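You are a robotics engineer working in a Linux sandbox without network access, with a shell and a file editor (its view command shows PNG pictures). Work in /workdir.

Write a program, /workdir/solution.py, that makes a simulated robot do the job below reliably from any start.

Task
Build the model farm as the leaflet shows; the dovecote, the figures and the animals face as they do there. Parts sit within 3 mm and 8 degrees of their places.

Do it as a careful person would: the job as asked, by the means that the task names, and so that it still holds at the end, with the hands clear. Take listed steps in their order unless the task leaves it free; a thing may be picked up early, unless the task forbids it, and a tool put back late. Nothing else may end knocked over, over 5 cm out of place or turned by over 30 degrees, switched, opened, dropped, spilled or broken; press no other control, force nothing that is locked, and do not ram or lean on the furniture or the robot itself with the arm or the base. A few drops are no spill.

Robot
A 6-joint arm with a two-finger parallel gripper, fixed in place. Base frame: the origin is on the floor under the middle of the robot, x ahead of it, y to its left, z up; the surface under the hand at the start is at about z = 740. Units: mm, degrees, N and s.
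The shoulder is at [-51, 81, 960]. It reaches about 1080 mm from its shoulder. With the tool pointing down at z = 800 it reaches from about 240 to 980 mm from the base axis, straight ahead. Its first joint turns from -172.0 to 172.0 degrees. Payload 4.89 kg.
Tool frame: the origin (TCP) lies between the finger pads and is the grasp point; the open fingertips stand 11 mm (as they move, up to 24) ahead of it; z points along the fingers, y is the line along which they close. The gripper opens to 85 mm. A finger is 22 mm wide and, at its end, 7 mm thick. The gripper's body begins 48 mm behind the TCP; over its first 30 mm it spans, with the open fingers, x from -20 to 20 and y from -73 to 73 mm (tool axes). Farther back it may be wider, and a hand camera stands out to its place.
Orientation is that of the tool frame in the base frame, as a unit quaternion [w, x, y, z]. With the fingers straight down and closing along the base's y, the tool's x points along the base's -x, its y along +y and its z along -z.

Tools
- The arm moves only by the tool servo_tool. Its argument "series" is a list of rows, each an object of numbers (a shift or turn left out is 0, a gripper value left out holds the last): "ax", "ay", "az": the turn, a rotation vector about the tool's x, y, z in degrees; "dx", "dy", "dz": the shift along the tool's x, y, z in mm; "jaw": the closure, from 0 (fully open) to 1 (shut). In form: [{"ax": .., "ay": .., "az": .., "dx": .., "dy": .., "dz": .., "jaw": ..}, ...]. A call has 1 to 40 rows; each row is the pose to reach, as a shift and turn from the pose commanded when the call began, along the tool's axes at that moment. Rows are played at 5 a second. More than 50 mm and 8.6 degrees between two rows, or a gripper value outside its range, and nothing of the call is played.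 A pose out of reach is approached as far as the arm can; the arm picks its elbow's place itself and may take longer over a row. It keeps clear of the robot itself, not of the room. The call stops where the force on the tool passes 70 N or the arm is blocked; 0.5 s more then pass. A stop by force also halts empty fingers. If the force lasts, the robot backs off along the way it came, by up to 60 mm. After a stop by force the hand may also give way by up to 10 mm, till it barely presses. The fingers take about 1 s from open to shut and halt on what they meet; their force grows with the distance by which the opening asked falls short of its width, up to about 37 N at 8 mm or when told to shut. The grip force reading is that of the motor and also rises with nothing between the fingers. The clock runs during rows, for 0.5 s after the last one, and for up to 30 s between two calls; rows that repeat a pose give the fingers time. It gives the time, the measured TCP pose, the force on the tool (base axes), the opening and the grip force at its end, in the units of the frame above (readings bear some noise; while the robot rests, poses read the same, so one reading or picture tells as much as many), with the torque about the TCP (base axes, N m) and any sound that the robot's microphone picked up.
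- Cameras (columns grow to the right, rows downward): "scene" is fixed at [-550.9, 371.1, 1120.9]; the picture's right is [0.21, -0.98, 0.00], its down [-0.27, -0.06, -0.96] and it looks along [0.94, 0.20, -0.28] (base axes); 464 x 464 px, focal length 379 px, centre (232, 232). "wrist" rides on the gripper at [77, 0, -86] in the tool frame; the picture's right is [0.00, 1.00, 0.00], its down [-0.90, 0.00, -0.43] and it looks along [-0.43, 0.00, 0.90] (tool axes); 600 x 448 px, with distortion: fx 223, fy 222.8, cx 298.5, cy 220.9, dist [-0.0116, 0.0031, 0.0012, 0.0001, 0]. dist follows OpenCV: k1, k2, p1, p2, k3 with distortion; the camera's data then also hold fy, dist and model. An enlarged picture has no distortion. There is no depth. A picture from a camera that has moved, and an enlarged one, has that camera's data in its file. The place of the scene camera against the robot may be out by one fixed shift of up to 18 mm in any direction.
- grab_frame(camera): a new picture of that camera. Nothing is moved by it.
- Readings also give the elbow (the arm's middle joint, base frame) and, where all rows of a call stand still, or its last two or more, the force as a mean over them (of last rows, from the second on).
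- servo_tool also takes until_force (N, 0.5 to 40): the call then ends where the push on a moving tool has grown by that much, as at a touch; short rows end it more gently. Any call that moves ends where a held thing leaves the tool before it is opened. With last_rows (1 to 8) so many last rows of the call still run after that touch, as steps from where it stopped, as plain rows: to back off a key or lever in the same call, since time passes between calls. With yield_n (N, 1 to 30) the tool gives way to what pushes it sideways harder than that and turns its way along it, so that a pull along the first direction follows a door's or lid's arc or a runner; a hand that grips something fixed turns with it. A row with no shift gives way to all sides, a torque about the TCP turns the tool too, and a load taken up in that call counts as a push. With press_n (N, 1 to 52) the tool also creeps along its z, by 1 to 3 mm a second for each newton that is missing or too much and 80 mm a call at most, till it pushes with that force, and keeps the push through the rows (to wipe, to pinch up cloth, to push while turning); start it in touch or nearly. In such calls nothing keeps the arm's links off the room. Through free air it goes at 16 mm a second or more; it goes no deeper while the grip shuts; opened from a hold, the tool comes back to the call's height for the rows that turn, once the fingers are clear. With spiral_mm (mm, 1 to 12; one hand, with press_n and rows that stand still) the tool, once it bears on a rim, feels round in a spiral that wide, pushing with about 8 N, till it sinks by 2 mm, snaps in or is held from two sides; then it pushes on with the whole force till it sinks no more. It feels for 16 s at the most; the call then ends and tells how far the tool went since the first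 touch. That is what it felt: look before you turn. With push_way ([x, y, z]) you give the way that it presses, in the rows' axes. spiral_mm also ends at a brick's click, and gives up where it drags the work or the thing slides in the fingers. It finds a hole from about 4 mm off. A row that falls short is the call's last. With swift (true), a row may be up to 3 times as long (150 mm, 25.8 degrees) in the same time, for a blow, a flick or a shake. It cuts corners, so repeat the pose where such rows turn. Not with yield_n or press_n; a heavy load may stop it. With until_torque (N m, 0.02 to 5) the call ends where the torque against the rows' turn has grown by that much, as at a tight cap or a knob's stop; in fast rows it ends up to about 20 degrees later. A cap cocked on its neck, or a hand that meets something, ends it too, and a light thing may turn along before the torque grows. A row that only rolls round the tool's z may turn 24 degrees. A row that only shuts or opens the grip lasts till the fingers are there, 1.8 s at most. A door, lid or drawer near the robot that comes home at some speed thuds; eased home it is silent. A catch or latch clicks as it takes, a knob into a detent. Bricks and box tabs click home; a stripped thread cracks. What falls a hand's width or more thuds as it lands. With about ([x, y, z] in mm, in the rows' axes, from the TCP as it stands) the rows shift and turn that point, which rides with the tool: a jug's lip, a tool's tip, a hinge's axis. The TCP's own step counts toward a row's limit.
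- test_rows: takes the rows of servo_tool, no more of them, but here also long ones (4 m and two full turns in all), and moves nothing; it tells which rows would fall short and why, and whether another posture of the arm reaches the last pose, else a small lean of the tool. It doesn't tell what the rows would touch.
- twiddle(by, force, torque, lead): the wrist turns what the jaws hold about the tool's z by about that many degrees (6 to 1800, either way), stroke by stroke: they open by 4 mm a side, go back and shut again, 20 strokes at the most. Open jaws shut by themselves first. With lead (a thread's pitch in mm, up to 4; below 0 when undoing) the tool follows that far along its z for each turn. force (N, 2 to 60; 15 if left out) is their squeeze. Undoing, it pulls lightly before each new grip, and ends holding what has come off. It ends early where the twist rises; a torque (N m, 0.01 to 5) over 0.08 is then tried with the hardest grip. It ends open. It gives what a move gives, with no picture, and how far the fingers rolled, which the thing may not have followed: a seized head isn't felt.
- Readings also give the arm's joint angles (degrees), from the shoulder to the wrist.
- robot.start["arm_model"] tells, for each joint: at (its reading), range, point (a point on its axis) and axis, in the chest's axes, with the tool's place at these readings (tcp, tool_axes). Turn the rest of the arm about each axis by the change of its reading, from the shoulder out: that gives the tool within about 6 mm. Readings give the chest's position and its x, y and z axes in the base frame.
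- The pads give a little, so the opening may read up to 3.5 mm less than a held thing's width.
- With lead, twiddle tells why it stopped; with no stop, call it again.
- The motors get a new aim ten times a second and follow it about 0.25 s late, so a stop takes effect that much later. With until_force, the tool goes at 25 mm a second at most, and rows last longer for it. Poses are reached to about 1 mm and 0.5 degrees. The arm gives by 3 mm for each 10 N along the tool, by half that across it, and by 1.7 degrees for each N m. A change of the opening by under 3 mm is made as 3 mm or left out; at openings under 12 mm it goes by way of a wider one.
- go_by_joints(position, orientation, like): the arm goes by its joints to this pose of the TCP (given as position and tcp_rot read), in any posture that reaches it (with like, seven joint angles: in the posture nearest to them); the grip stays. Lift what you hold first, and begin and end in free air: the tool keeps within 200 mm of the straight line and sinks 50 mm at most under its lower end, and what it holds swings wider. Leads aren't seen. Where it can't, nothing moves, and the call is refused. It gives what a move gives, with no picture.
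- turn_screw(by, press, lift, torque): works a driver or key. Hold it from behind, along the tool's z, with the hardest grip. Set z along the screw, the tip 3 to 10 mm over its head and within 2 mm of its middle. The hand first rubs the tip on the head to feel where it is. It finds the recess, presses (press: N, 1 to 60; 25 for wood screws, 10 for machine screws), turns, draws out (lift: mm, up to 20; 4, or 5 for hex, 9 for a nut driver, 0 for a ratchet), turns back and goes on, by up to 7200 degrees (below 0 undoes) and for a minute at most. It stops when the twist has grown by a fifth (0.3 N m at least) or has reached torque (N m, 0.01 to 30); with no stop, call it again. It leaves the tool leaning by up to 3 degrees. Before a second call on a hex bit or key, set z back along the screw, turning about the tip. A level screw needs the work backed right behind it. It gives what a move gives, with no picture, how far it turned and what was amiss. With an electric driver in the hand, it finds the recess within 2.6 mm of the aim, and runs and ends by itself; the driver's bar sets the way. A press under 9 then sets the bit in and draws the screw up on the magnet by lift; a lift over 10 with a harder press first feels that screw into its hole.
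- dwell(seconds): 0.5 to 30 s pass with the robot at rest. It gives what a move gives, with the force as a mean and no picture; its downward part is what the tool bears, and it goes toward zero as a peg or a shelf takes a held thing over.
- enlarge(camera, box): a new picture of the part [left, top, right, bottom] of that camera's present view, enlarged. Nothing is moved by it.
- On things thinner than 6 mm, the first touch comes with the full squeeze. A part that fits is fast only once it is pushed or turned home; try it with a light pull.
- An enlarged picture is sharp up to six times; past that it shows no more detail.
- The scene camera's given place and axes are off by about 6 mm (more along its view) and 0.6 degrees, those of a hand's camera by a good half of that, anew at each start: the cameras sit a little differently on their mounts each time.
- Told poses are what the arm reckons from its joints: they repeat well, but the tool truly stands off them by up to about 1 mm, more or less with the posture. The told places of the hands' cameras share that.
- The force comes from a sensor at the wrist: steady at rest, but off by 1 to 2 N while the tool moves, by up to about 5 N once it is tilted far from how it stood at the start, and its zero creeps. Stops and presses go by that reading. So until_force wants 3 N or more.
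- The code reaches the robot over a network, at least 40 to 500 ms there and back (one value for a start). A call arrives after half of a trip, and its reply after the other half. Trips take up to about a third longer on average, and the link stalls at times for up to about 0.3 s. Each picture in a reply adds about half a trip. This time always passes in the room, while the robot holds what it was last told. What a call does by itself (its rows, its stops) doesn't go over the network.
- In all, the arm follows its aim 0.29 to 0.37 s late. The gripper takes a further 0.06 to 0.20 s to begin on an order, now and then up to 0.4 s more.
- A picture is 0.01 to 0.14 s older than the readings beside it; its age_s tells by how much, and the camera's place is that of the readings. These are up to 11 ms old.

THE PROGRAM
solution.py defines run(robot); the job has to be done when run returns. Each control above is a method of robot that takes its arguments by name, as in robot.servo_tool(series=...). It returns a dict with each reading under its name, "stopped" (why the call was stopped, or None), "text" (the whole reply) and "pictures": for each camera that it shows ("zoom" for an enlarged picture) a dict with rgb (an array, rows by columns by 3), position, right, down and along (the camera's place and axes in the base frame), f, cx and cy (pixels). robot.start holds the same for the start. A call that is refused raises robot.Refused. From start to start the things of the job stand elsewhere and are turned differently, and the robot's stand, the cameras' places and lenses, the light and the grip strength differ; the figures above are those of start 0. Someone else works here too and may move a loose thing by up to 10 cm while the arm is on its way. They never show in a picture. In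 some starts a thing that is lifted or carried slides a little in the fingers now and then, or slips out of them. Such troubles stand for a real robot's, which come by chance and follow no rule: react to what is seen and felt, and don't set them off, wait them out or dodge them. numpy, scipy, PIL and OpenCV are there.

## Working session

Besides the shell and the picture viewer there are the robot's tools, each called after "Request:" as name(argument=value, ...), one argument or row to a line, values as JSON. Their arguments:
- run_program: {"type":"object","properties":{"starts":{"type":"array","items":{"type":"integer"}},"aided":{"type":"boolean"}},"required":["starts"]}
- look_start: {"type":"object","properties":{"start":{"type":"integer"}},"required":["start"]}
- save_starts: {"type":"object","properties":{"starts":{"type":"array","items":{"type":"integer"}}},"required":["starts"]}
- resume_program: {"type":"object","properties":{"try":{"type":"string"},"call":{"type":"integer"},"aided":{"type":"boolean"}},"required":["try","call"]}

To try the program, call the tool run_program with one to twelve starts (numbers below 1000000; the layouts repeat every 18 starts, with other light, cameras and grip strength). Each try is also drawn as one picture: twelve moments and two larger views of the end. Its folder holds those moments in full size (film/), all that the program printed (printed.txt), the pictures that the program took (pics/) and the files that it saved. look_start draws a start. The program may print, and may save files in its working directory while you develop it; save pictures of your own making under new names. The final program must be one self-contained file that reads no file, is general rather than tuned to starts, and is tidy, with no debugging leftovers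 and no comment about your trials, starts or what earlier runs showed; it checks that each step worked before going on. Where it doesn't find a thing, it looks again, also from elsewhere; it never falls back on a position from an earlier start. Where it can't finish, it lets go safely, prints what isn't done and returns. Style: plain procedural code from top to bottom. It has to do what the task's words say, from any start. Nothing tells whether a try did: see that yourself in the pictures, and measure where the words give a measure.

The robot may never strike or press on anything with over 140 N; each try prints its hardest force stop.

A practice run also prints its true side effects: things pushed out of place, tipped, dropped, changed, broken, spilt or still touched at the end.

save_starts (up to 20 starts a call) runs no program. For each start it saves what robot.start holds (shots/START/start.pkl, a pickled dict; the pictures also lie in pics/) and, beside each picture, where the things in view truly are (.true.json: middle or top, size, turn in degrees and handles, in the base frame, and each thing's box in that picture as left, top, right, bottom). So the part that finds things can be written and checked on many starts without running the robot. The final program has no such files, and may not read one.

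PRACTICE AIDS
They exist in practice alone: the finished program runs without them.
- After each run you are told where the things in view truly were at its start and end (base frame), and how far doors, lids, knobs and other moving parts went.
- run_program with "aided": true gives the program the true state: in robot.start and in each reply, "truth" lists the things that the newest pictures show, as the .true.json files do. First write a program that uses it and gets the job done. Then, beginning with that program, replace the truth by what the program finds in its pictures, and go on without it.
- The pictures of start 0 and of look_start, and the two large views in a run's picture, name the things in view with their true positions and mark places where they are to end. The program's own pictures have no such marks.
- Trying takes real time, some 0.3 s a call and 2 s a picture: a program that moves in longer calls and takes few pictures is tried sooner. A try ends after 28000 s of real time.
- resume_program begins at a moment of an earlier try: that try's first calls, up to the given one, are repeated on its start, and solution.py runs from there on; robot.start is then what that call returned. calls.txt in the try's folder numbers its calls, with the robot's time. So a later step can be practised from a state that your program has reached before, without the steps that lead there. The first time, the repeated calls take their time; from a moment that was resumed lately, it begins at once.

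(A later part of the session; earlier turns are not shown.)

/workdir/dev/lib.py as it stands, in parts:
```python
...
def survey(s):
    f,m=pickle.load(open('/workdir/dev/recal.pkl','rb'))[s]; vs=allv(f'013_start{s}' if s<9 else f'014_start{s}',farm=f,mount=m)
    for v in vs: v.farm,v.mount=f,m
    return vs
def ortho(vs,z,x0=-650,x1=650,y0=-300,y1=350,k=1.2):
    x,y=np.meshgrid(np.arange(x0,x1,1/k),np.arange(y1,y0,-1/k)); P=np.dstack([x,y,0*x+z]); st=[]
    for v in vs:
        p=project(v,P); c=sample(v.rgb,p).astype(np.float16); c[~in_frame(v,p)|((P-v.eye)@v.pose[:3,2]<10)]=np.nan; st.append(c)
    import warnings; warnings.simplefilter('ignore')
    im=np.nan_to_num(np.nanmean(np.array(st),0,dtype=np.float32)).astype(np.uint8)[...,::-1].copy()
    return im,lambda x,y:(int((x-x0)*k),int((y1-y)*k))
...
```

```bash
cd /workdir/dev; cat src/e_arm.py src/f_plate.py src/j_run.py
```

```text
# ----------------------------------------------------------------------------------------------------------- heights

MAP_CORNER, MAP_SIZE = np.array([-800, -400]), (850, 1600)
MARGINS = (1, 3, 7)


def raise_heights(heights, shape, T):
    """Enters a shape's upper side into a height map of 1 mm cells."""
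    planes = shape.planes @ inverse(T)
    for corners, faces in zip(shape.corners, np.split(planes, shape.first[1:])):
        corners = apply(T, corners)[:, :2] - MAP_CORNER
        x0, y0 = np.maximum(corners.min(0), 0).astype(int)
        x1, y1 = np.clip(corners.max(0) + 2, 0, MAP_SIZE[::-1]).astype(int)
        x, y = np.arange(x0, x1) + MAP_CORNER[0], np.arange(y0, y1)[:, None] + MAP_CORNER[1]
        top, bottom = np.full((len(y), len(x)), 1e4), np.full((len(y), len(x)), -1e4)
        for a, b, c, d in faces:
            if c > -1e-4:
                top = np.minimum(top, (.2 * np.hypot(a, b) - d - a * x - b * y) / max(c, 1e-4))
            else:
                bottom = np.maximum(bottom, (.2 * np.hypot(a, b) - d - a * x - b * y) / c)
        patch = heights[y0:y1, x0:x1]
        patch[:] = np.where(top >= bottom, np.maximum(patch, top), patch)
    return heights


def map_heights(job, without=None):
    """Maps the furniture and all known parts but one, as they are and widened by each of the margins."""
    job.heights = job.ground.copy()
    for part in job.parts:
        if part is not without and part.pose is not None:
            raise_heights(job.heights, part.kind.shape, part.pose)
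    job.wide = [cv2.dilate(job.heights, cv2.getStructuringElement(cv2.MORPH_ELLIPSE, (2 * m + 1, 2 * m + 1)))
                for m in MARGINS]


def cells(points):
    column = np.clip((points[..., 0] + (.5 - MAP_CORNER[0])).astype(np.int32), 0, MAP_SIZE[1] - 1)
    return np.clip((points[..., 1] + (.5 - MAP_CORNER[1])).astype(np.int32), 0, MAP_SIZE[0] - 1) * MAP_SIZE[1] + column


def spread(poses, points):
    """The points as each of the poses places them."""
    return points.astype(np.float32) @ poses[:, :3, :3].astype(np.float32).swapaxes(1, 2) + poses[:, None, :3, 3].astype(np.float32)


def headroom(maps, poses, cloud):
    """For each map and pose: how high the cloud stays above the map."""
    room = [np.zeros((len(maps), 0))]
    for first in range(0, len(poses), 100):
        points = spread(poses[first:first + 100], cloud)
        where = cells(points)
        room.append([(points[..., 2] - heights.take(where)).min(1) for heights in maps])
    return np.hstack(room)


# --------------------------------------------------------------------------------------------------------------- arm

def posture(job, tools):
    """For tool poses: the span from shoulder to wrist, the wrist's distance from the robot's column, the fifth
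    joint's axis and the last joint's angle."""
    tools = job.farm @ tools
    z = tools[..., :3, 2]
    wrist = tools[..., :3, 3] - 242 * z - job.shoulder
    radius = np.hypot(wrist[..., 0], wrist[..., 1])
    swing = np.arctan2(wrist[..., 1], wrist[..., 0]) - np.arcsin(np.minimum(1, 133.9 / radius))
    across = np.stack([-np.sin(swing), np.cos(swing), 0 * swing], -1)
    axis = unit(np.cross(across, z))
    span = np.linalg.norm(np.cross(wrist + 100 * axis, across), axis=-1)
    x = tools[..., :3, 0]
    roll = np.degrees(np.arctan2((np.cross(axis, x) * z).sum(-1), (axis * x).sum(-1)))
    return span, radius, axis @ job.farm[:3, :3], roll


def reachable(job, tools, spare=0):
    span, radius, _, roll = posture(job, tools)
    return (span < 812 - spare) & (span > 215 + spare) & (radius > 215 + spare) & (np.abs(roll) < 173 - spare / 2)


def raised(T, height):
    return pose((0, 0, height)) @ T


def glide(job, start, end, stride=45.):
    """Poses from start to end: the TCP goes straight, the tool tilts the short way and the last joint turns evenly."""
    rolls = posture(job, np.array([start, end]))[3]
    count = max(1, int(np.ceil(np.linalg.norm(end[:3, 3] - start[:3, 3]) / stride)))
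    while True:
        shares = np.linspace(0, 1, count + 1)
        poses = start + (end - start) * shares[:, None, None]
        z = poses[:, :3, 2] = unit(poses[:, :3, 2])
        axis, roll = posture(job, poses)[2], np.radians(np.interp(shares, (0, 1), rolls))[:, None]
        poses[:, :3, 0] = axis * np.cos(roll) + np.cross(z, axis) * np.sin(roll)
        poses[:, :3, 1] = np.cross(z, poses[:, :3, 0])
        turns = Rotation.from_matrix(poses[:-1, :3, :3].swapaxes(1, 2) @ poses[1:, :3, :3]).magnitude()
        if np.degrees(turns.max()) < 8:
            return list(poses[1:])
        count += 1


def read(job, reply):
    job.told = pose(reply["position"], Rotation.from_quat(reply["tcp_rot"], scalar_first=True).as_matrix())
    job.tool = inverse(job.farm) @ job.told
    job.gap = reply["grip_width"]
    job.force = np.array(reply.get("mean force", reply["contact_force"])) @ job.farm[:3, :3]


def move(job, poses, gap=None, **options):
    """Leads the tool through the poses and tells whether it got to the last. Rows count from the measured pose."""
    for first in range(0, len(poses), 20):
        series = []
        for T in poses[first:first + 20]:
            step = inverse(job.tool) @ T
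            row = dict(zip(("dx", "dy", "dz", "ax", "ay", "az"), np.r_[step[:3, 3], turn_vector(step)].round(3).tolist()))
            series.append(row if gap is None else dict(row, jaw=float(np.clip(1 - gap / 85, 0, 1))))
        reply = job.robot.servo_tool(series=series, **options)
        read(job, reply)
        trace(job, "move", reply, T, options)  # DEV
        if reply["stopped"] or np.linalg.norm(job.tool[:3, 3] - T[:3, 3]) > 6:
            return False
    return True


def go(job, target, gap=None, stride=45., **options):
    """Goes straight to a pose and comes to rest there."""
    return move(job, glide(job, job.tool, target, stride) + [target] * 2, gap, **options)


def cruise_height(job, start, end, cloud):
    """The TCP height at which the cloud clears all things between two poses."""
    poses = np.array([start] + glide(job, start, end, 12))
    return (poses[:, 2, 3] - headroom(job.wide[-1:], poses, cloud)[0]).max()


def travel(job, target, gap=None, load=np.zeros((0, 3))):
    """Goes up, over everything in the way and down to the target. load is a cloud of what the hand holds."""
    cloud = np.vstack([hand(round(job.gap)).cloud, hand(round(job.gap if gap is None else gap)).cloud, load])
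    level = cruise_height(job, job.tool, target, cloud) + 18
    up, over = (raised(T, max(0, level - T[2, 3])) for T in (job.tool, target))
    poses = glide(job, job.tool, up, 30) + [up] * 2 if up[2, 3] > job.tool[2, 3] else []
    poses += glide(job, up, over) + [over] * 2
    poses += glide(job, over, target, 25) + [target] * 2 if over[2, 3] > target[2, 3] else []
    return move(job, poses, gap)


# ------------------------------------------------------------------------------------------------------------ camera

def snap(job, points):
    """An enlarged picture from the hand's camera that just holds the points."""
    camera = job.tool @ job.camera @ nudge(job.mount)
    local = apply(inverse(camera), points)
    pixels = np.clip(job.lens.centre + job.lens.told_f * local[:, :2] / np.maximum(local[:, 2:], 1), 0, job.lens.size)
    half = min(max(50, *np.ptp(pixels, axis=0) * (.5, .67) + 3), job.lens.size[0] / 2 - 3) * np.array([1, .747])
    middle = np.clip((pixels.min(0) + pixels.max(0)) / 2, half, job.lens.size - half)
    reply = job.robot.enlarge(camera="wrist", box=np.r_[middle - half, middle + half].astype(int).tolist())
    view = place_view(make_view(reply["pictures"]["zoom"]), job.farm, job.mount)
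    view.tool, view.hand = job.told, [(hand(round(job.gap)).front, job.tool, 1)]
    trace(job, "snap", view)  # DEV
    return view


def cube(middle, half):
    return np.array(list(itertools.product((-1, 1), repeat=3))) * half + middle


def viewpoint(job, target, azimuth, slant, distance, side=None):
    """A tool pose, high above all loose parts, from which the camera sees the target about as wished. The azimuth
    tells where the camera stands, seen from the target; side tells where it should lie, seen from the tool."""
    leans = [np.eye(4)] + [turn(apply(turn(Z, a), X), lean) for lean in (14, 28, 40) for a in range(0, 360, 30)]
    axes = np.array([lean @ turn(Z, yaw) @ turn(X, 180) for lean in leans for yaw in range(0, 360, 20)])
    rays = unit([(x, y, 1) for x in (-.45, 0, .45) for y in (-.27, -.5)]) @ job.camera[:3, :3].T
    offsets = np.array([job.camera[:3, 3] + ray * distance * k for ray in rays for k in (1, 1.15, 1.35)])
    tools = np.repeat(axes[:, None], len(offsets), 1)
    tools[..., :3, 3] = target - spread(axes, offsets)
    tools = tools.reshape(-1, 4, 4)
    tools = tools[reachable(job, tools, 12) & (tools[:, 2, 3] > 150)]
    sight = (tools @ job.camera)[:, :3, 3] - target
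    wish = apply(turn(Z, azimuth) @ turn(Y, slant), Z)
    seconds = np.maximum(np.linalg.norm(tools[:, :3, 3] - job.tool[:3, 3], axis=1) / 220,
                         np.abs(posture(job, tools)[3] - posture(job, job.tool)[3]) / 40)
    cost = (np.linalg.norm(unit(sight) - wish, axis=1) * 8 + np.linalg.norm(sight, axis=1) / distance * 4
            + (1 + tools[:, 2, 2]) * 3 + seconds * .4)
    if side is not None:
        cost -= tools[:, :3, 0] @ apply(turn(Z, side), X) * 8
    tools = tools[np.argsort(cost)[:400]]
    clear = headroom(job.wide[-1:], tools, hand(85).cloud[::3])[0] > 40
    return tools[clear.argmax()] if clear.any() else None


def look(job, middle, half, azimuth, slant, distance, side=None):
    """Takes the camera to a viewpoint and pictures a box. Gives a list of one view, or of none."""
    tool = viewpoint(job, middle, azimuth, slant, distance, side)
    if tool is None:
        return []
    if not travel(job, tool):
        read(job, job.robot.dwell(seconds=1))
    return [snap(job, cube(middle, half))]


# ------------------------------------------------------------------------------------------------------------- plate

def match_plate(view, level):
    """Looks for the plate in a view whose frame has the board at this level. Gives a merit and the plate's pose."""
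    cell, count = 3, 400
    ray = apply(view.pose, (*(view.size / 2 - view.centre) / view.f, 1)) - view.eye
    middle = view.eye + ray * np.clip((level + PLATE_TOP - view.eye[2]) / min(ray[2], -1e-3), 0, 1200)
    x, y = np.meshgrid(*[(np.arange(count) - count / 2) * cell + m for m in middle[:2]])
    pixels = project(view, np.dstack([x, y, 0 * x + level + PLATE_TOP]))
    red, green, blue = np.log(sample(view.rgb, pixels).astype(np.float32) + 8).transpose(2, 0, 1)
    seen = in_frame(view, pixels).astype(np.float32)
    olive = green - red + .3 * np.clip(green - blue, 0, .5) - .3 * np.clip(4.2 - green, 0, 1)
    usual = cv2.blur(olive * seen, (151, 151)) / (cv2.blur(seen, (151, 151)) + 1e-3)
    olive = np.clip((olive - usual - .07) / .06, -1, 1) * seen
    u, v = np.meshgrid(*[(np.arange(141) - 70) * cell] * 2)
    pattern = np.where((abs(u) < 155) & (abs(v) < 90), 1, -.5 * ((abs(u) < 175) & (abs(v) < 110)))
    for sx, sy, length, width in SOCKETS:
        pattern[(abs(u - sx) < length / 2) & (abs(v - sy) < width / 2)] = -2
    best = -1, None
    for yaw in range(0, 360, 3):
        turned = cv2.warpAffine(pattern.astype(np.float32), cv2.getRotationMatrix2D((70, 70), -yaw, 1), (141, 141))
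        _, merit, _, (i, j) = cv2.minMaxLoc(cv2.filter2D(olive, -1, turned / np.abs(pattern).sum().item()))
        if merit > best[0]:
            best = merit, pose((x[j, i], y[j, i], level)) @ turn(Z, yaw)
    return best


def find_plate(job):
    """Finds the plate roughly: by the start's pictures first, then by searching round the robot from high up."""
    level = TABLE_HEIGHT - TABLE
    guesses = [match_plate(place_view(make_view(picture), job.farm, job.mount), level)
               for picture in job.robot.start["pictures"].values()]
    spots = [T[:3, 3] for _, T in sorted(guesses, key=lambda guess: -guess[0])] + [job.tool[:3, 3]]
    spots += [apply(turn(Z, a), 620 * X) for a in (0, 35, 70, -35, -70)]
    for spot in spots[:1] + spots:
        over = pose((*spot[:2], level + 350), job.tool[:3, :3])
        if not reachable(job, over) or not go(job, raised(job.tool, over[2, 3] - job.tool[2, 3])) or not go(job, over):
            continue
        view = snap(job, cube((*spot[:2], level), (230, 230, 0)))
        merit, T = match_plate(view, level)
        trace(job, "plate", merit, [g[0] for g in guesses])  # DEV
        if merit > .45:
            job.farm, job.tool = T, inverse(T) @ job.told
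            return place_view(view, job.farm, job.mount)
    return None


def socket_edges(view, reach, others):
    """Finds the near rims of the sockets. Gives points on them, their outward normals and the pixels found."""
    points, normals = [], []
    for x, y, *size in SOCKETS:
        for normal, share in itertools.product((X, -X, Y, -Y), np.linspace(-.33, .33, 5)):
            points.append((x, y, PLATE_TOP) + (normal / 2 + np.cross(Z, normal) * share) * (*size, 0))
            normals.append(normal)
    points, normals = np.array(points), np.array(normals)
    keep = (((view.eye - points) * normals).sum(1) > 0) & in_sight(view, points, others + view.hand)
    points, normals = points[keep], normals[keep]
    if not keep.any():
        return points, normals, points[:, :2]
    steps = np.arange(-reach - 1.5, reach + 1.5, .04)
    pixels = project(view, points[:, None] + normals[:, None] * steps[:, None])
    slope = ndimage.gaussian_filter1d(sample(view.light, pixels)[..., 1], 12, order=1, mode="nearest")
    best = np.arange(len(points)), (slope * (np.abs(steps) < reach)).argmax(1)
    keep = (slope[best] > .0006) & (np.abs(steps[best[1]]) < reach - .05)
    return points[keep], normals[keep], pixels[best][keep]


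def calibrate(job):
    """Pictures the plate from several sides and solves for its pose and for the hand camera's true place."""
    first = find_plate(job)
    if first is None:
        return False
    map_heights(job)
    views = [first]
    for azimuth, slant, side in ((-135, 35, 180), (-90, 40, -90), (-45, 35, 0), (45, 25, 60), (0, 0, -60)):
        views += look(job, PLATE_TOP * Z, (150, 85, 0), azimuth, slant, 290, side)
    return solve_mount(job, views)


def solve_mount(job, views):
    rough, guess = job.farm, np.zeros(13)

    def misses(x):
        rows = [x[6:] / (40, 40, 60, 4, 4, 4, 3)]
        for view, (points, normals, pixels) in zip(views, found):
            place_view(view, rough @ nudge(x), x[6:])
            rays = np.c_[(pixels - view.centre) / view.f, np.ones(len(pixels))] @ view.pose[:3, :3].T
            rows.append(((view.eye + rays * (PLATE_TOP - view.eye[2]) / rays[:, 2:] - points) * normals).sum(1))
        return np.concatenate(rows)

    for reach in (9, 8, 5, 3, 1.5, 1):
        found = [socket_edges(place_view(view, rough @ nudge(guess), guess[6:]), reach, []) for view in views]
        fit = least_squares(misses, guess, loss="cauchy", f_scale=reach / 4)
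        guess = fit.x
    job.farm, job.mount = rough @ nudge(guess[:6] * (1, 1, 1, 0, 0, 1)), guess[6:]
    job.tool = inverse(job.farm) @ job.told
    job.plate_views = [place_view(view, job.farm, job.mount) for view in views]
    trace(job, "calibrated", guess, len(fit.fun), np.median(np.abs(fit.fun)))  # DEV
    return len(fit.fun) > 250 and np.median(np.abs(fit.fun)) < .3


# --------------------------------------------------------------------------------------------------------------- job

def begin(robot):
    """The state of the job. Until the plate is found, the farm's frame is the base frame."""
    start = robot.start
    job = SimpleNamespace(robot=robot, farm=np.eye(4), mount=np.zeros(7), parts=[], views=[],
                          lens=make_view(start["pictures"]["wrist"]), ground=np.full(MAP_SIZE, TABLE, np.float32),
                          shoulder=np.add(start["chest position"], start["arm_model"]["point"][0]))
    read(job, start)
    job.camera = inverse(job.told) @ job.lens.told
    raise_heights(job.ground, solid(furniture() + leaflet()), np.eye(4))
    return job
```

```bash
cd /workdir/dev; cat src/g_search.py; cat lib.py build.py dtrace.py x_survey.py t4.py
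```

```text
# ------------------------------------------------------------------------------------------------------------ search

# Colours as logarithms against the plate's green: brightness and its spread; then for red and for blue against green
# the mean, its change with brightness and the spread.
COLOURS = [(OCHRE, -.01, .31, .15, -.21, .023, -.11, .56, .057), (TILE, -.23, .40, .43, -.24, .070, .08, .18, .059),
           (WALNUT, -.68, .25, .24, .03, .042, .04, -.10, .080), (WALNUT, -.32, .25, .15, -.27, .027, .18, .31, .045),
           (STONE, .13, .27, .02, -.14, .026, .21, .18, .039), (RECESS, -.15, .35, .04, -.05, .030, .18, .10, .043),
           (BRASS, -.27, .34, .20, -.25, .041, -.23, .60, .199), (LEAF, -.25, .34, -.23, .02, .072, .07, .05, .046),
           (MOSS, -.41, .32, -.01, -.02, .038, .05, .01, .071), (GREY, -.02, .27, .01, -.14, .028, .28, .15, .044),
           (WHITE, .24, .27, -.01, -.19, .041, .26, .20, .054), (BLACK, -.60, .35, 0, 0, .052, .26, .01, .079),
           (BLUE, .02, .24, -.24, .09, .087, .49, -.08, .082), (RED, -.30, .37, .56, -.41, .157, .20, .11, .080),
           (CLOAK, -.42, .32, .17, -.04, .032, .14, .04, .046), (STRAW, .13, .25, .09, -.23, .037, .10, .27, .071),
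           (LILAC, .22, .20, .02, -.19, .042, .56, -.34, .122), (GRASS, -.01, .15, 0, 0, .020, 0, .13, .030),
           (WOOD, -.09, .21, .17, -.21, .030, .06, .19, .060), (WOOD, -.42, .18, .20, -.09, .026, .01, -.04, .053)]
BLANK = 64 ** 3
WEIGHTS = np.array([.2, 1])  # of colours and edges


def colour_table(views):
    """For each material and colour code: the log odds that the colour shows this material and not the bare ground."""
    lawn = np.array([(x, y, PLATE_TOP) for x in range(-145, 145, 10) for y in (-80, -35, -22)])
    pixels = [project(view, lawn) for view in views]
    green = np.median(np.vstack([sample(view.rgb, p[None])[0][in_frame(view, p)] for view, p in zip(views, pixels)]), 0)
    r, g, b = np.log((np.indices((64, 64, 64)).reshape(3, -1).T * 4 + 42) / (green + 40)).T
    likely = np.zeros((WOOD + 1, BLANK), np.float32)
    for material, bright, spread0, red, slope1, spread1, blue, slope2, spread2 in COLOURS:
        light = (r + g + b) / 3 - bright
        misfit = ((light / spread0) ** 2 + ((r - g - red - slope1 * light) / spread1) ** 2
                  + ((b - g - blue - slope2 * light) / spread2) ** 2)
        likely[material] += (1 + misfit / 6) ** -4.5 / (spread0 * spread1 * spread2)
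    return np.pad(np.clip(np.log(likely / (.5 * likely[WOOD] + .3 * likely[GRASS] + 4)), -2, 2), ((0, 0), (0, 1)))


def obstacles(job, without=None):
    """All known things but one part, as in_sight() takes them."""
    return [(job.furniture, np.eye(4), -.1)] + [(part.kind.shape, part.pose, .5) for part in job.parts
                                                if part is not without and part.pose is not None]


def stroke(direction, half):
    """A small picture of a line through its middle."""
    x, y = np.meshgrid(*[np.arange(-half, half + 1)] * 2)
    across, along = y * np.cos(direction) - x * np.sin(direction), x * np.cos(direction) + y * np.sin(direction)
    return (np.maximum(1 - np.abs(across), 0) * (np.abs(along) <= half + .3)).astype(np.float32)


def edge_maps(rgb):
    """For eight directions: each pixel's distance from a crisp edge that runs that way. Also the edges' density."""
    logs = np.log(rgb + np.float32(45))
    ways = np.arange(8, dtype=np.float32) * np.pi / 8
    slopes = []
    for blur in (1.1, 3.5):
        dx, dy = (cv2.Sobel(cv2.GaussianBlur(logs, (0, 0), blur), -1, 1 - k, k) / 8 for k in (0, 1))
        across = [cv2.filter2D(dy * np.cos(a) - dx * np.sin(a), -1, stroke(a, 3) / stroke(a, 3).sum()) for a in ways]
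        slopes.append(np.sqrt([cv2.transform(slope ** 2, np.ones((1, 3))) for slope in across]))
    fine, coarse = slopes
    crisp = (fine - coarse > max(.007, 4 * np.percentile(fine[:, ::5, ::5], 25))) & (fine > .85 * fine.max(0))
    edges = crisp & [slope >= cv2.dilate(slope, np.uint8(stroke(a + np.pi / 2, 2) > .4)) for a, slope in zip(ways, fine)]
    maps = np.array([cv2.distanceTransform(np.uint8(~edge), cv2.DIST_L2, 3) for edge in edges])
    return np.minimum(maps * 4, 255).astype(np.uint8), cv2.GaussianBlur(np.float32(np.any(edges, 0)), (0, 0), 7)


def prepare(job, views, covers):
    """Gives each view its edge maps and a colour code for each pixel. The furniture's edges are left blank, and so is
    what the hand or one of the covers may fill."""
    for view in views:
        if view.edges is None:
            view.edges, view.density = edge_maps(view.rgb)
        r, g, b = (cv2.GaussianBlur(view.rgb, (0, 0), .8) >> 2).astype(np.int32).transpose(2, 0, 1)
        view.codes = np.ascontiguousarray(r << 12 | g << 6 | b)
        blank = np.zeros(r.shape, np.uint8)
        blank.put(pixel_numbers(view, project(view, job.seams)), 1)
        for shape, T, _ in covers + view.hand + [(job.leaflet, np.eye(4), 0)]:
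            for corners in shape.corners:
                pixels = np.clip(project(view, apply(T, corners)), -9999, 9999).round().astype(np.int32)
                cv2.fillConvexPoly(blank, cv2.convexHull(pixels), 1)
        view.codes[cv2.dilate(blank, np.ones((5, 5), np.uint8)) > 0] = BLANK
        view.codes[[0, -1]] = view.codes[:, [0, -1]] = BLANK


def pixel_numbers(view, pixels):
    pixels = np.clip(pixels + .5, 0, view.size - 1).astype(np.int32)
    return pixels[..., 1] * view.size[0] + pixels[..., 0]


def likeness(job, kind, poses, views, count=SPOTS, reach=2.):
    """For each pose: the mean log odds of the colours where the part would show in the prepared views, and the share
    of its edges that have an edge within reach."""
    skin, rim = kind.shape.skin, kind.shape.rim
    middles = spread(poses, kind.centre[None])[:, 0]
    totals, weights = np.zeros((2, len(poses))), np.full((2, len(poses)), .03 * count)
    for view in views:
        near = np.flatnonzero(in_frame(view, project(view, middles)))
        sights = (np.einsum("pji,pj->pi", poses[near, :3, :3], view.eye - middles[near]) @ SIGHTS.T).argmax(1)
        points = spread(poses[near], skin.at[:count])
        weight = kind.showing[sights, :count] * (points[..., 2] > job.ground.take(cells(points)) - 1)
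        codes = view.codes.take(pixel_numbers(view, project(view, points)))
        totals[0, near] += (weight * job.colours[skin.material[:count], codes]).sum(1)
        weights[0, near] += weight.sum(1)
        lines = kind.lines[sights, :count]
        pixels = project(view, spread(poses[near], rim.at[lines]))
        along = project(view, spread(poses[near], (rim.at + rim.way)[lines])) - pixels
        numbers = pixel_numbers(view, pixels)
        ways = np.rint(np.arctan2(along[..., 1], along[..., 0]) * 8 / np.pi).astype(np.int32) % 8
        scale = view.f / np.linalg.norm(middles[near] - view.eye, axis=1, keepdims=True)
        misses = view.edges.take(ways * view.codes.size + numbers) / (4 * reach * scale)
        weight = np.where(view.codes.take(numbers) == BLANK, 0, 1)
        totals[1, near] += (weight / (1 + misses ** 2)).sum(1)
        weights[1, near] += .25 * count + .75 * weight.sum(1)
    return totals / weights


def views_of(kind, T, views):
    return [view for view in views if in_frame(view, project(view, apply(T, kind.centre)), 5)]


def judge(job, kind, T, views, others, **options):
    """Fits a pose to the prepared views. Gives a merit from edges and colours, and the pose."""
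    views = views_of(kind, T, views)
    T, shares = fit_pose(kind.shape, T, views, others, **options)
    if np.isnan(shares).all():
        return -1., T
    return np.nanmean(shares) + .2 * likeness(job, kind, T[None], views)[0, 0], T


def settle(job, kind, fit, views, others):
    """Lays a fitted pose level if it nearly is and the views agree."""
    merit, T = fit
    down = min(kind.lies @ T[:3, :3].T, key=lambda way: way[2])
    if angle(down, -Z) > 12:
        return fit
    middle = apply(T, kind.centre)
    level = judge(job, kind, pose(middle) @ turn_onto(down, -Z) @ pose(-middle) @ T, views, others,
                  reaches=(2, 1.2, .8), slack=(3, 3, 1, .01, .01, 5))
    return level if level[0] > merit - .07 else fit


def lower(job, kind, poses):
    """Lets each pose down till the part touches what lies below."""
    poses[:, 2, 3] -= headroom([job.heights], poses, kind.cloud[:len(kind.corners) + 70])[0]
    return poses


def tumble(kind, count):
    """Random ways in which the part may lie, some of them leaning."""
    leans = RANDOM.normal(size=(count, 3)) * (14, 14, 0) * (RANDOM.random((count, 1)) < .35)
    yaws = RANDOM.uniform(0, 360, (count, 1)) * Z
    poses = np.array([turn_onto(down, -Z) for down in kind.lies])
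    poses = poses[RANDOM.integers(len(poses), size=count) * (RANDOM.random(count) < .8)]
    poses[:, :3, :3] = (Rotation.from_rotvec(leans, degrees=True) * Rotation.from_rotvec(yaws, degrees=True)).as_matrix() @ poses[:, :3, :3]
    return poses


def scatter(job, kind, views, region, count):
    """Random resting poses that put some spot of the part where the views show edges and its colour."""
    x, y = (a.ravel() for a in np.meshgrid(*[np.arange(low, high, 5.) for low, high in region]))
    ground = np.c_[x, y, job.heights.take(cells(np.c_[x, y]))]
    points = np.vstack([ground + Z * height for height in (6, 18, 36)])
    spots = RANDOM.integers(SPOTS, size=count)
    materials, numbers = np.unique(kind.shape.skin.material[spots], return_inverse=True)
    total, seen = np.zeros((len(materials), len(points))), np.ones(len(points))
    for view in views:
        pixels = pixel_numbers(view, project(view, points))
        shown = np.flatnonzero(view.codes.take(pixels) != BLANK)
        total[:, shown] += (job.colours[materials[:, None], view.codes.take(pixels[shown])]
                            + 20 * np.minimum(view.density.take(pixels[shown]), .1) - 1)
        seen[shown] += 1
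    poses = tumble(kind, count)
    poses[:, :3, 3] = -np.einsum("pij,pj->pi", poses[:, :3, :3], kind.shape.skin.at[spots])
    for number, chance in enumerate(np.exp(2.5 * (total + 1) / seen) * (seen > 1)):
        poses[numbers == number, :3, 3] += RANDOM.choice(points, (numbers == number).sum(), p=chance / chance.sum())
    return lower(job, kind, poses)


def jiggle(kind, poses, size):
    """Random changes of the poses: mostly small, now and then a quarter or half turn or a wholly new way to lie."""
    count = len(poses)
    sizes = size * RANDOM.choice((.3, .6, 1), (count, 1))
    turns = RANDOM.normal(size=(count, 3)) * sizes * 50 / np.maximum(np.ptp(kind.corners, axis=0)[[[1, 0, 0], [2, 2, 1]]].max(0) / 2, 12)
    turns = np.einsum("pij,pj->pi", poses[:, :3, :3], turns)
    turns[RANDOM.random(count) < .5, :2] = 0
    flips = np.eye(3)[RANDOM.integers(3, size=count)] * RANDOM.choice((0, 90, 180, 270), (count, 1), p=(.85, .04, .07, .04))
    moved = poses.copy()
    moved[:, :3, :3] = (Rotation.from_rotvec(turns, degrees=True).as_matrix() @ poses[:, :3, :3]
                        @ Rotation.from_rotvec(flips, degrees=True).as_matrix())
    fresh = RANDOM.random(count) < size / 30
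    moved[fresh, :3, :3] = tumble(kind, fresh.sum())[:, :3, :3]
    moved[:, :3, 3] += (poses - moved)[:, :3, :3] @ kind.shape.middle + RANDOM.normal(size=(count, 3)) * sizes
    return moved


def distance(kind, T, U):
    """How far the part's corners move from one pose to the other, at the most; poses that look alike count as one."""
    return np.linalg.norm(spread(U @ np.array(kind.alike), kind.corners) - apply(T, kind.corners), axis=2).max(1).min()


def search(job, kind, views, region, effort):
    """Improves many random poses step by step; no place may take up more than a part of them. Gives the best few."""
    poses = scatter(job, kind, views, region, 6000 * effort)
    merits = WEIGHTS @ likeness(job, kind, poses, views, 30, 5)
    for keep, count, size, rounds in ((360, 30, 8, 3), (150, 45, 5, 4), (70, 80, 3, 5), (36, 150, 1.6, 5)):
        poses = poses[np.argsort(-merits)[:3000]]
        middles = spread(poses, kind.shape.middle[None])[:, 0]
        rivals = np.tril(cdist(middles, middles) < 35, -1).sum(1)
        poses = poses[rivals < keep * effort / 4][:keep * effort]
        for _ in range(rounds):
            tries = np.vstack([poses, lower(job, kind, jiggle(kind, np.tile(poses, (6, 1, 1)), size))])
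            merits = (WEIGHTS @ likeness(job, kind, tries, views, count, .8 + size * .4)).reshape(7, -1)
            poses, merits = tries[merits.argmax(0) * len(poses) + np.arange(len(poses))], merits.max(0)
    best = []
    for T in poses[np.argsort(-merits)]:
        if len(best) < 5 and all(distance(kind, T, U) > 6 for U in best):
            best.append(T)
    trace(job, "search", kind.name, likeness(job, kind, np.array(best), views, 200, 1.4).T.round(2).tolist())  # DEV
    return best


def overlaps(job, part, T):
    """Tells whether the part at this pose would be inside another part."""
    points = apply(T, part.kind.shape.skin.at[:150])
    return any((gaps(shape, apply(inverse(U), points)).min(1) < -1.5).mean() > .06
               or np.linalg.norm(apply(U, shape.middle) - apply(T, part.kind.shape.middle)) < 6
               for shape, U, _ in obstacles(job, part)[1:] if np.linalg.norm(U[:3, 3] - T[:3, 3]) < 170)


def choose(job, part, guesses, views, least, **options):
    """Gives the part the best of the guessed poses, if the views bear it out; the views' colours are coded."""
    others = obstacles(job, part)
    fits = [judge(job, part.kind, T, views, others, **options) for T in guesses]
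    fits = sorted([fit for fit in fits if not overlaps(job, part, fit[1])], key=lambda fit: -fit[0])
    trace(job, "choose", part.kind.name, *[f"{m:.2f} {T[:3, 3].round()} t{angle(T[:3, 2], Z):.0f} y{np.degrees(np.arctan2(T[1, 0], T[0, 0])):.0f};" for m, T in fits])  # DEV
    if fits and fits[0][0] > least:
        part.pose = settle(job, part.kind, fits[0], views, others)[1]
    return part.pose is not None


def find_parts(job, views, region, effort=1):
    """Looks for all lost parts in the views: in the trays' slots first, then anywhere in the region, large ones first."""
    lost = sorted([part for part in job.parts if part.pose is None], key=lambda part: -len(part.kind.shape.skin.at))
    prepare(job, views, [])
    for part in lost:
        slots = [pose((*slot, 0)) @ turn(Z, yaw) for slot in part.kind.slots for yaw in (0, 90, 180, 270)[:4 // len(part.kind.alike) + 1]]
        slots = np.reshape([T for T in slots if not overlaps(job, part, T)], (-1, 4, 4))
        merits = WEIGHTS @ likeness(job, part.kind, slots, views)
        choose(job, part, slots[np.argsort(-merits)[:2]], views, .7, reaches=(2, 1.2, .8), slack=(1, 1, .3, .7, .7, 2))
    for part in [part for part in lost if part.pose is None]:
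        map_heights(job)
        prepare(job, views, obstacles(job)[1:])
        choose(job, part, search(job, part.kind, views, region, effort), views, .68, reaches=(3, 2, 1.2, .8))
    map_heights(job)
import glob, pickle, time, sys
for _f in sorted(glob.glob('/workdir/dev/src/[a-z]_*.py')):
    exec(compile(open(_f).read(),_f,'exec'))
from mont import mont
np.set_printoptions(suppress=True,linewidth=200,precision=2)
def trace(*a): pass
def draw(view,items,k=1,col=(0,255,0),crop=True,others=[]):
    im=cv2.resize(view.rgb.astype(np.uint8)[...,::-1],None,fx=k,fy=k,interpolation=cv2.INTER_CUBIC).copy(); allp=[]
    for shape,T in items:
        ch,c=outline(shape,T,view,others+view.hand,3000); p=(project(view,apply(T,shape.rim.at[ch]))+.5)*k-.5; allp.append(p)
        for q in p: cv2.circle(im,(int(q[0]*16),int(q[1]*16)),10,col,-1,cv2.LINE_AA,4)
    if crop and len(np.vstack(allp)):
        p=np.vstack(allp); a=np.maximum(p.min(0)-15,0).astype(int); b=(p.max(0)+15).astype(int); im=im[a[1]:b[1],a[0]:b[0]]
    return im[::-1,::-1].copy()
def fitbox(im,w,h):
    s=min(w/im.shape[1],h/im.shape[0]); return cv2.resize(im,None,fx=s,fy=s,interpolation=cv2.INTER_AREA if s<1 else cv2.INTER_CUBIC)
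def loadv(run,n,farm=None,mount=None):
    d=pickle.load(open(f'/workdir/runs/{run}/v/{n:04d}.pkl','rb')) if isinstance(n,int) else pickle.load(open(n,'rb'))
    v=SimpleNamespace(**d); v.rgb=cv2.imdecode(v.png,1); del v.png; v.edges=None; v.light=(v.rgb/np.float32(255))**2.2
    farm=v.farm if farm is None else farm; place_view(v,farm,v.mount if mount is None else mount)
    v.hand=[(hand(round(v.gap)).front,inverse(farm)@v.tool,1)]; return v
def allv(run,**k): return [loadv(run,f,**k) for f in sorted(glob.glob(f'/workdir/runs/{run}/v/*.pkl'))]
def survey(s):
    f,m=pickle.load(open('/workdir/dev/recal.pkl','rb'))[s]; vs=allv(f'013_start{s}' if s<9 else f'014_start{s}',farm=f,mount=m)
    for v in vs: v.farm,v.mount=f,m
    return vs
def ortho(vs,z,x0=-650,x1=650,y0=-300,y1=350,k=1.2):
    x,y=np.meshgrid(np.arange(x0,x1,1/k),np.arange(y1,y0,-1/k)); P=np.dstack([x,y,0*x+z]); st=[]
    for v in vs:
        p=project(v,P); c=sample(v.rgb,p).astype(np.float16); c[~in_frame(v,p)|((P-v.eye)@v.pose[:3,2]<10)]=np.nan; st.append(c)
    import warnings; warnings.simplefilter('ignore')
    im=np.nan_to_num(np.nanmean(np.array(st),0,dtype=np.float32)).astype(np.uint8)[...,::-1].copy()
    return im,lambda x,y:(int((x-x0)*k),int((y1-y)*k))
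def fakejob(s,vs=None):
    vs=vs or survey(s); job=SimpleNamespace(farm=vs[6].farm,mount=vs[6].mount,ground=np.full(MAP_SIZE,TABLE,np.float32),furniture=solid(furniture()),shoulder=np.array([-51,81,960.]))
    raise_heights(job.ground,solid(furniture()+leaflet()),np.eye(4)); job.parts,job.places=make_parts()
    for v in vs[:6]: place_view(v,job.farm,job.mount); v.hand=[(hand(round(v.gap)).front,inverse(job.farm)@v.tool,1)]
    rim=model(furniture()+plate()[1:],1.5,1e5).rim.at; job.leaflet=solid(leaflet()); job.seams=rim[(rim[:,2]>-13)&(rim[:,1]<200)]; job.colours=colour_table(vs[:6]); job.camera=inverse(vs[6].tool)@vs[6].told; job.tool=inverse(job.farm)@vs[6].tool; map_heights(job); return job
def against_truth(job,s):
    import tr; o=tr.origin(s); out=[]
    N={'long barn wall':long_wall,'short barn wall':short_wall,'barn post':post,'barn beam':beam,'barn roof':barn_roof,'dovecote foot':dovecote_foot,'dovecote loft':dovecote_loft,'dovecote roof':dovecote_roof,'brass finial':finial,'model well':well,'model cypress':cypress,'clay donkey':donkey}
    for t in tr.truth(s):
        b=canopy if 'canopy' in t['name'] else N.get(t['name'])
        if b is None: continue
        p=tr.W(t['centre'])-o; c=[(np.linalg.norm(apply(q.pose,q.kind.shape.middle)-p),q) for q in job.parts if q.kind.build is b and q.pose is not None]
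        if not c: out.append(b.__name__+' MISSING'); continue
        d,q=min(c,key=lambda c:c[0]); dt=min(abs(angle((q.pose@A)[:3,2],Z)-t['tilt']) for A in q.kind.alike)
        dy=min(abs((np.degrees(np.arctan2((q.pose@A)[1,0],(q.pose@A)[0,0]))-t['yaw']-45+180)%360-180) for A in q.kind.alike) if t['tilt']<30 and b is not finial else 0
        if d>(4.5 if b is donkey else 2.2) or dt>3 or dy>3: out.append(f'{b.__name__} d{d:.1f} dt{dt:.0f} dy{dy:.0f}')
    out+=[q.kind.name+' None' for q in job.parts if q.pose is None]
    return out
import glob,sys,re
final='final' in sys.argv
extra=[a for a in sys.argv[1:] if a.endswith('.py')]
t=''.join(open(f).read() for f in sorted(glob.glob('/workdir/dev/src/[a-z]_*.py')))
if final: t=''.join(l for l in t.splitlines(True) if '# DEV' not in l)
else: t+='\n\n'+open('/workdir/dev/dtrace.py').read()+''.join('\n\n'+open(e).read() for e in extra)
open('/workdir/solution.py','w').write(t); compile(t,'s','exec'); print(len(t.splitlines()),'lines')
import pickle, time, os
cv2.setNumThreads(1)
_T0 = time.time()
_N = [0]
np.set_printoptions(suppress=True, linewidth=220, precision=2)
def trace(job, what, *a):
    f = open("trace.txt", "a")
    if what == "move":
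        r, T, o = a
        job.t = r["t"]; _N[0] += 1
        D = inverse(T) @ job.tool
        extra = [l for l in r["text"].split("\n") if l.split(":")[0] not in ("t", "position", "mean force", "tcp_rot", "contact_force", "ft_torque", "grip_width", "finger_force", "elbow", "chest position", "chest axes", "joint angles", "joints allow a turn about the tool's z of")]
        print(f"  mv t={r['t']:.1f} at", job.tool[:3, 3], "err", job.tool[:3, 3] - T[:3, 3], turn_vector(D), "F", job.force, "gap", r["grip_width"], r["finger_force"], o or "", r["stopped"] or "", extra or "", file=f)
    elif what == "snap":
        v = a[0]; v.n = _N[0] = _N[0] + 1
        os.makedirs("v", exist_ok=True)
        pickle.dump(dict(told=v.told, told_f=v.told_f, centre=v.centre, size=v.size, tool=v.tool, gap=job.gap, farm=job.farm, mount=job.mount,
                         png=cv2.imencode(".png", v.rgb)[1]), open(f"v/{v.n:04d}.pkl", "wb"))
        print(f"  snap {v.n}", file=f)
    else:
        print(f"[{getattr(job, 't', 0):.0f}s real {time.time() - _T0:.0f} cpu {time.process_time():.0f}]", what, *[np.round(x, 2) if isinstance(x, (float, np.ndarray)) else x for x in a], file=f)
def run(robot):
    job = begin(robot)
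    print("cal", calibrate(job), job.mount)
    tiles = [(x, y, 15) for x in (-420, -140, 140, 420) for y in ((-160, 25) if x in (-420, 140) else (25, -160))]
    for k, azimuth in enumerate((-140, -40, 90)):
        for tile in tiles[::-1] if k % 2 == 0 else tiles:
            job.views += look(job, np.array(tile), (140, 95, 20), azimuth, 33, 380)
    trace(job, "surveyed", len(job.views))
    look(job, np.array((190, 190, 40)), (105, 20, 40), -97, 55, 330, -90)
    pickle.dump(dict(farm=job.farm, mount=job.mount), open("cal.pkl", "wb"))
    trace(job, "end")
import os; os.environ['OMP_NUM_THREADS']=os.environ['OPENBLAS_NUM_THREADS']='1'
from lib import *
import lib
cv2.setNumThreads(1)
for s in map(int,sys.argv[1:]):
    log=open(f'/tmp/s{s}.log','w'); lib.trace=lambda job,*a: print(*a,file=log,flush=True)
    vs=survey(s); job=fakejob(s,vs); t=time.time()
    find_parts(job,vs[6:30],((-550,550),(-250,135)))
    print(s,f'{time.time()-t:.0f}s',against_truth(job,s),flush=True)
    pickle.dump([p.pose for p in job.parts],open(f'ref/poses{s}.pkl','wb'))
```

View /workdir/start0/pics/000_scene.png

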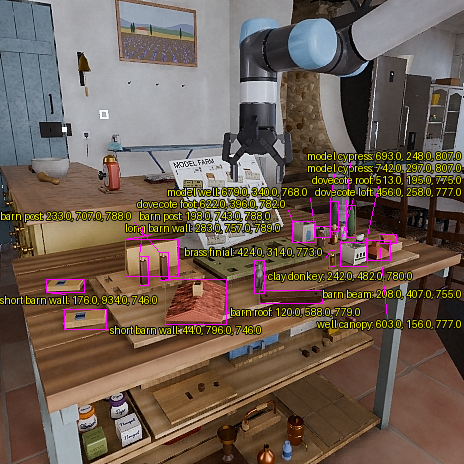

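```bash
cd /workdir/dev; cat tr.py; python tr.py | head -150; ls ../runs | head -40; ls ../runs/013_start0
```

```text
import json,glob,numpy as np
def truth(s):
    d={}
    for f in sorted(glob.glob(f'/workdir/shots/{s}/pics/*.true.json')):
        for t in json.load(open(f))['things']: d[(t['name'],tuple(t['centre']))]=t
    return list(d.values())
def W(c): return np.array([(c[0]-c[1])*.70711,(c[0]+c[1])*.70711,c[2]-752])
def origin(s):
    for t in truth(s):
        if t['name']=='long barn wall': w=W(t['centre']); return np.array([round((w[0]+275+10)/50)*50-10,round((w[1]-80-5)/50)*50+5,0])
if __name__=='__main__':
  for s in range(18):
    o=origin(s); out=[]
    for t in truth(s):
        p=W(t['centre'])-o; y=(t['yaw']+45+180)%360-180; n=t['name'].replace('barn ','').replace('model ','').replace('dovecote ','d').split()[-1] if 'wall' not in t['name'] else t['name'][:2]
        if abs(y)<3 and t['tilt']==0 and n in('lo','post','dfoot','cypress','well','dloft','droof'): continue
        out.append(f"{n}({p[0]:.0f},{p[1]:.0f},{t['foot_top_z'][0]-752:.0f}..{t['foot_top_z'][1]-752:.0f},y{y:.0f}"+(f",t{t['tilt']})" if t['tilt'] else ')'))
    print(s,o[:2],' '.join(out))
0 [-60 655] sh(-472,-61,-12..0,y-37,t90) sh(-476,130,-12..0,y169,t90) donkey(-110,-143,0..56,y48) beam(-81,-220,-12..18,y-16,t19) roof(-271,-154,0..54,y-125) finial(138,-133,0..42,y-32) canopy(376,-118,0..50,y-17,t56)
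1 [ 90 755] sh(-391,80,0..75,y0) sh(-418,-39,0..75,y18) donkey(-217,10,0..56,y0) beam(-42,-209,0..12,y-3) roof(-261,-117,0..54,y113) dloft(226,-114,0..50,y177) droof(285,-202,0..47,y43) finial(25,-159,0..42,y-8) canopy(399,-218,-18..41,y20,t144)
2 [140 655] sh(-295,-38,0..75,y108) sh(-390,5,0..75,y0) donkey(-218,10,0..56,y0) beam(-40,-217,-12..20,y15,t21) roof(-305,-120,0..54,y0) finial(71,-144,0..42,y176) canopy(366,-103,-10..34,y78,t78)
3 [-10 655] sh(-390,80,0..75,y0) sh(-415,-31,0..75,y70) donkey(-194,-104,0..56,y100) beam(-74,-230,-12..6,y178,t90) roof(-381,-148,0..54,y28) finial(-102,-138,0..42,y92) canopy(415,-156,-15..46,y-96,t17)
4 [ 40 655] sh(-477,97,-12..0,y-180,t90) sh(-471,-64,-12..0,y126,t90) donkey(-217,10,0..56,y0) beam(-80,-201,0..12,y158) roof(-283,-101,0..55,y-33,t1) finial(6,-115,0..42,y59) canopy(413,-178,-10..23,y-38,t78)
5 [ 40 655] sh(-390,80,0..75,y0) sh(-418,-4,0..75,y-1) donkey(-210,-77,0..56,y42) beam(-33,-154,0..12,y23) roof(-362,-116,0..54,y168) finial(72,-168,0..42,y21) canopy(393,-202,-11..23,y-153,t77)
6 [ 40 705] sh(-423,78,0..75,y-6) sh(-390,6,0..75,y0) donkey(-199,-161,0..56,y-80) beam(41,-186,0..12,y157) roof(-337,-124,0..54,y118) finial(24,-123,0..42,y-102) canopy(360,-226,-22..26,y-106,t78)
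7 [ 40 655] sh(-468,74,-12..0,y103,t90) sh(-390,5,0..75,y0) donkey(-217,10,0..56,y0) beam(-117,-172,0..12,y-8) roof(-283,-122,0..54,y73) droof(281,-201,0..47,y-55) finial(144,-152,0..42,y-31) canopy(369,-185,-9..23,y-46,t79)
8 [ 90 755] sh(-424,-52,0..75,y-130) sh(-483,31,-12..0,y151,t90) donkey(-217,10,0..56,y0) beam(-35,-165,0..12,y13) roof(-269,-114,0..54,y5) finial(193,-203,0..42,y87) canopy(143,-209,-13..28,y-53,t94)
9 [ 40 655] sh(-469,-59,-12..26,y-86,t90) sh(-469,46,-12..0,y-170,t90) donkey(-217,10,0..56,y0) beam(-16,-226,-12..0,y178) roof(-270,-97,0..55,y-33) droof(285,-183,0..47,y63) finial(171,8,0..42,y20) canopy(452,-24,-18..41,y123,t144)
10 [ 40 555] sh(-390,81,0..75,y0) sh(-396,-54,0..75,y-15) donkey(-217,10,0..56,y0) beam(50,-204,0..12,y173) roof(-263,-152,0..54,y-57) finial(33,-119,0..42,y-28) canopy(487,-198,-21..11,y85,t79)
11 [ 40 705] sh(-299,-53,0..75,y-1) sh(-474,-125,-12..0,y-4,t90) donkey(-105,-169,0..56,y57) beam(-186,-171,0..12,y87) roof(-302,-164,0..54,y162) finial(-19,-164,0..42,y97) canopy(461,-207,-18..41,y83,t144)
12 [-10 705] sh(-390,80,0..75,y0) sh(-416,-94,0..75,y-141) donkey(-162,-124,0..56,y170) beam(-51,-199,0..12,y-27) roof(-302,-163,0..54,y-174) finial(137,-161,0..42,y48) canopy(419,-188,-18..41,y88,t144)
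13 [ 40 705] sh(-325,-64,0..75,y0) sh(-420,-80,0..75,y-51) donkey(-183,-112,0..56,y88) beam(28,-185,0..12,y173) roof(-307,-174,0..54,y-5) finial(-152,-198,0..42,y-76) canopy(406,-195,-10..23,y-56,t78)
14 [ 90 705] sh(-422,-100,0..75,y-153) sh(-390,5,0..75,y0) donkey(-341,-239,-13..6,y179,t91) beam(-31,-163,0..12,y16) roof(-305,-120,0..54,y0) finial(75,-131,0..42,y-145) canopy(450,-227,-18..41,y113,t144)
15 [ 40 655] sh(-390,80,0..75,y0) sh(-353,-46,0..75,y77) donkey(-217,10,0..56,y0) beam(-210,-127,0..12,y89) roof(-343,-154,0..54,y102) finial(101,-215,-12..30,y-94) canopy(420,-38,-12..45,y79)
16 [ 40 555] sh(-391,80,0..75,y0) sh(-418,-66,0..75,y-80) donkey(-217,10,0..56,y0) beam(-121,-239,-12..0,y-178,t180) roof(-244,-97,0..55,y-103) finial(51,-136,0..42,y-165) canopy(412,-212,-18..41,y26,t144)
17 [-10 655] sh(-390,80,0..75,y0) sh(-390,5,0..75,y0) donkey(34,-167,0..56,y134) beam(-136,-179,0..12,y93) roof(-381,-165,0..54,y113) finial(-51,-218,-12..30,y40) canopy(138,-246,-22..11,y142,t79)
002_start3
003_start3
004_start3
005_start3
006_start3
007_start16
007_start3
008_start2
008_start3
009_start1
009_start9
010_start1
011_start3
012_start3
013_start0
013_start1
013_start2
013_start3
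013_start4
013_start5
013_start6
013_start7
013_start8
014_start10
014_start11
014_start12
014_start13
014_start14
014_start15
014_start16
014_start17
014_start9
cal.pkl
calls.txt
film
film.png
pics
printed.txt
solution.py
trace.txt
v
```

```bash
cd /workdir/dev; cat > t2.py <<'E'
from lib import *
vs=survey(3)
im=vs[30].rgb[...,::-1]
print(im.shape)
cv2.imwrite('m1.png',cv2.resize(im[::-1,::-1],None,fx=2,fy=2,interpolation=cv2.INTER_CUBIC))
im,_=ortho([vs[i] for i in range(6,30)],10)
cv2.imwrite('m2.png',im)
E
python t2.py; cat mont.py; ls ../runs/013_start3/pics | head -50
```

```text
(447, 600, 3)
import sys, cv2, numpy as np
def mont(files, cols, out, scale=1.0, crop=None):
    ims=[]
    for f in files:
        im=cv2.imread(f) if isinstance(f,str) else f
        if crop: im=im[crop[1]:crop[3],crop[0]:crop[2]]
        if scale!=1: im=cv2.resize(im,None,fx=scale,fy=scale,interpolation=cv2.INTER_CUBIC if scale>1 else cv2.INTER_AREA)
        ims.append(im)
    h=max(i.shape[0] for i in ims); w=max(i.shape[1] for i in ims)
    rows=(len(ims)+cols-1)//cols
    M=np.zeros((rows*h,cols*w,3),np.uint8)
    for k,i in enumerate(ims):
        M[k//cols*h:k//cols*h+i.shape[0],k%cols*w:k%cols*w+i.shape[1]]=i
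    cv2.imwrite(out,M)
000_scene.json
000_scene.png
000_wrist.json
000_wrist.png
003_zoom.json
003_zoom.png
006_zoom.json
006_zoom.png
008_zoom.json
008_zoom.png
011_zoom.json
011_zoom.png
013_zoom.json
013_zoom.png
016_zoom.json
016_zoom.png
018_zoom.json
018_zoom.png
021_zoom.json
021_zoom.png
023_zoom.json
023_zoom.png
025_zoom.json
025_zoom.png
028_zoom.json
028_zoom.png
030_zoom.json
030_zoom.png
032_zoom.json
032_zoom.png
035_zoom.json
035_zoom.png
037_zoom.json
037_zoom.png
040_zoom.json
040_zoom.png
042_zoom.json
042_zoom.png
044_zoom.json
044_zoom.png
047_zoom.json
047_zoom.png
049_zoom.json
049_zoom.png
051_zoom.json
051_zoom.png
054_zoom.json
054_zoom.png
056_zoom.json
056_zoom.png
```

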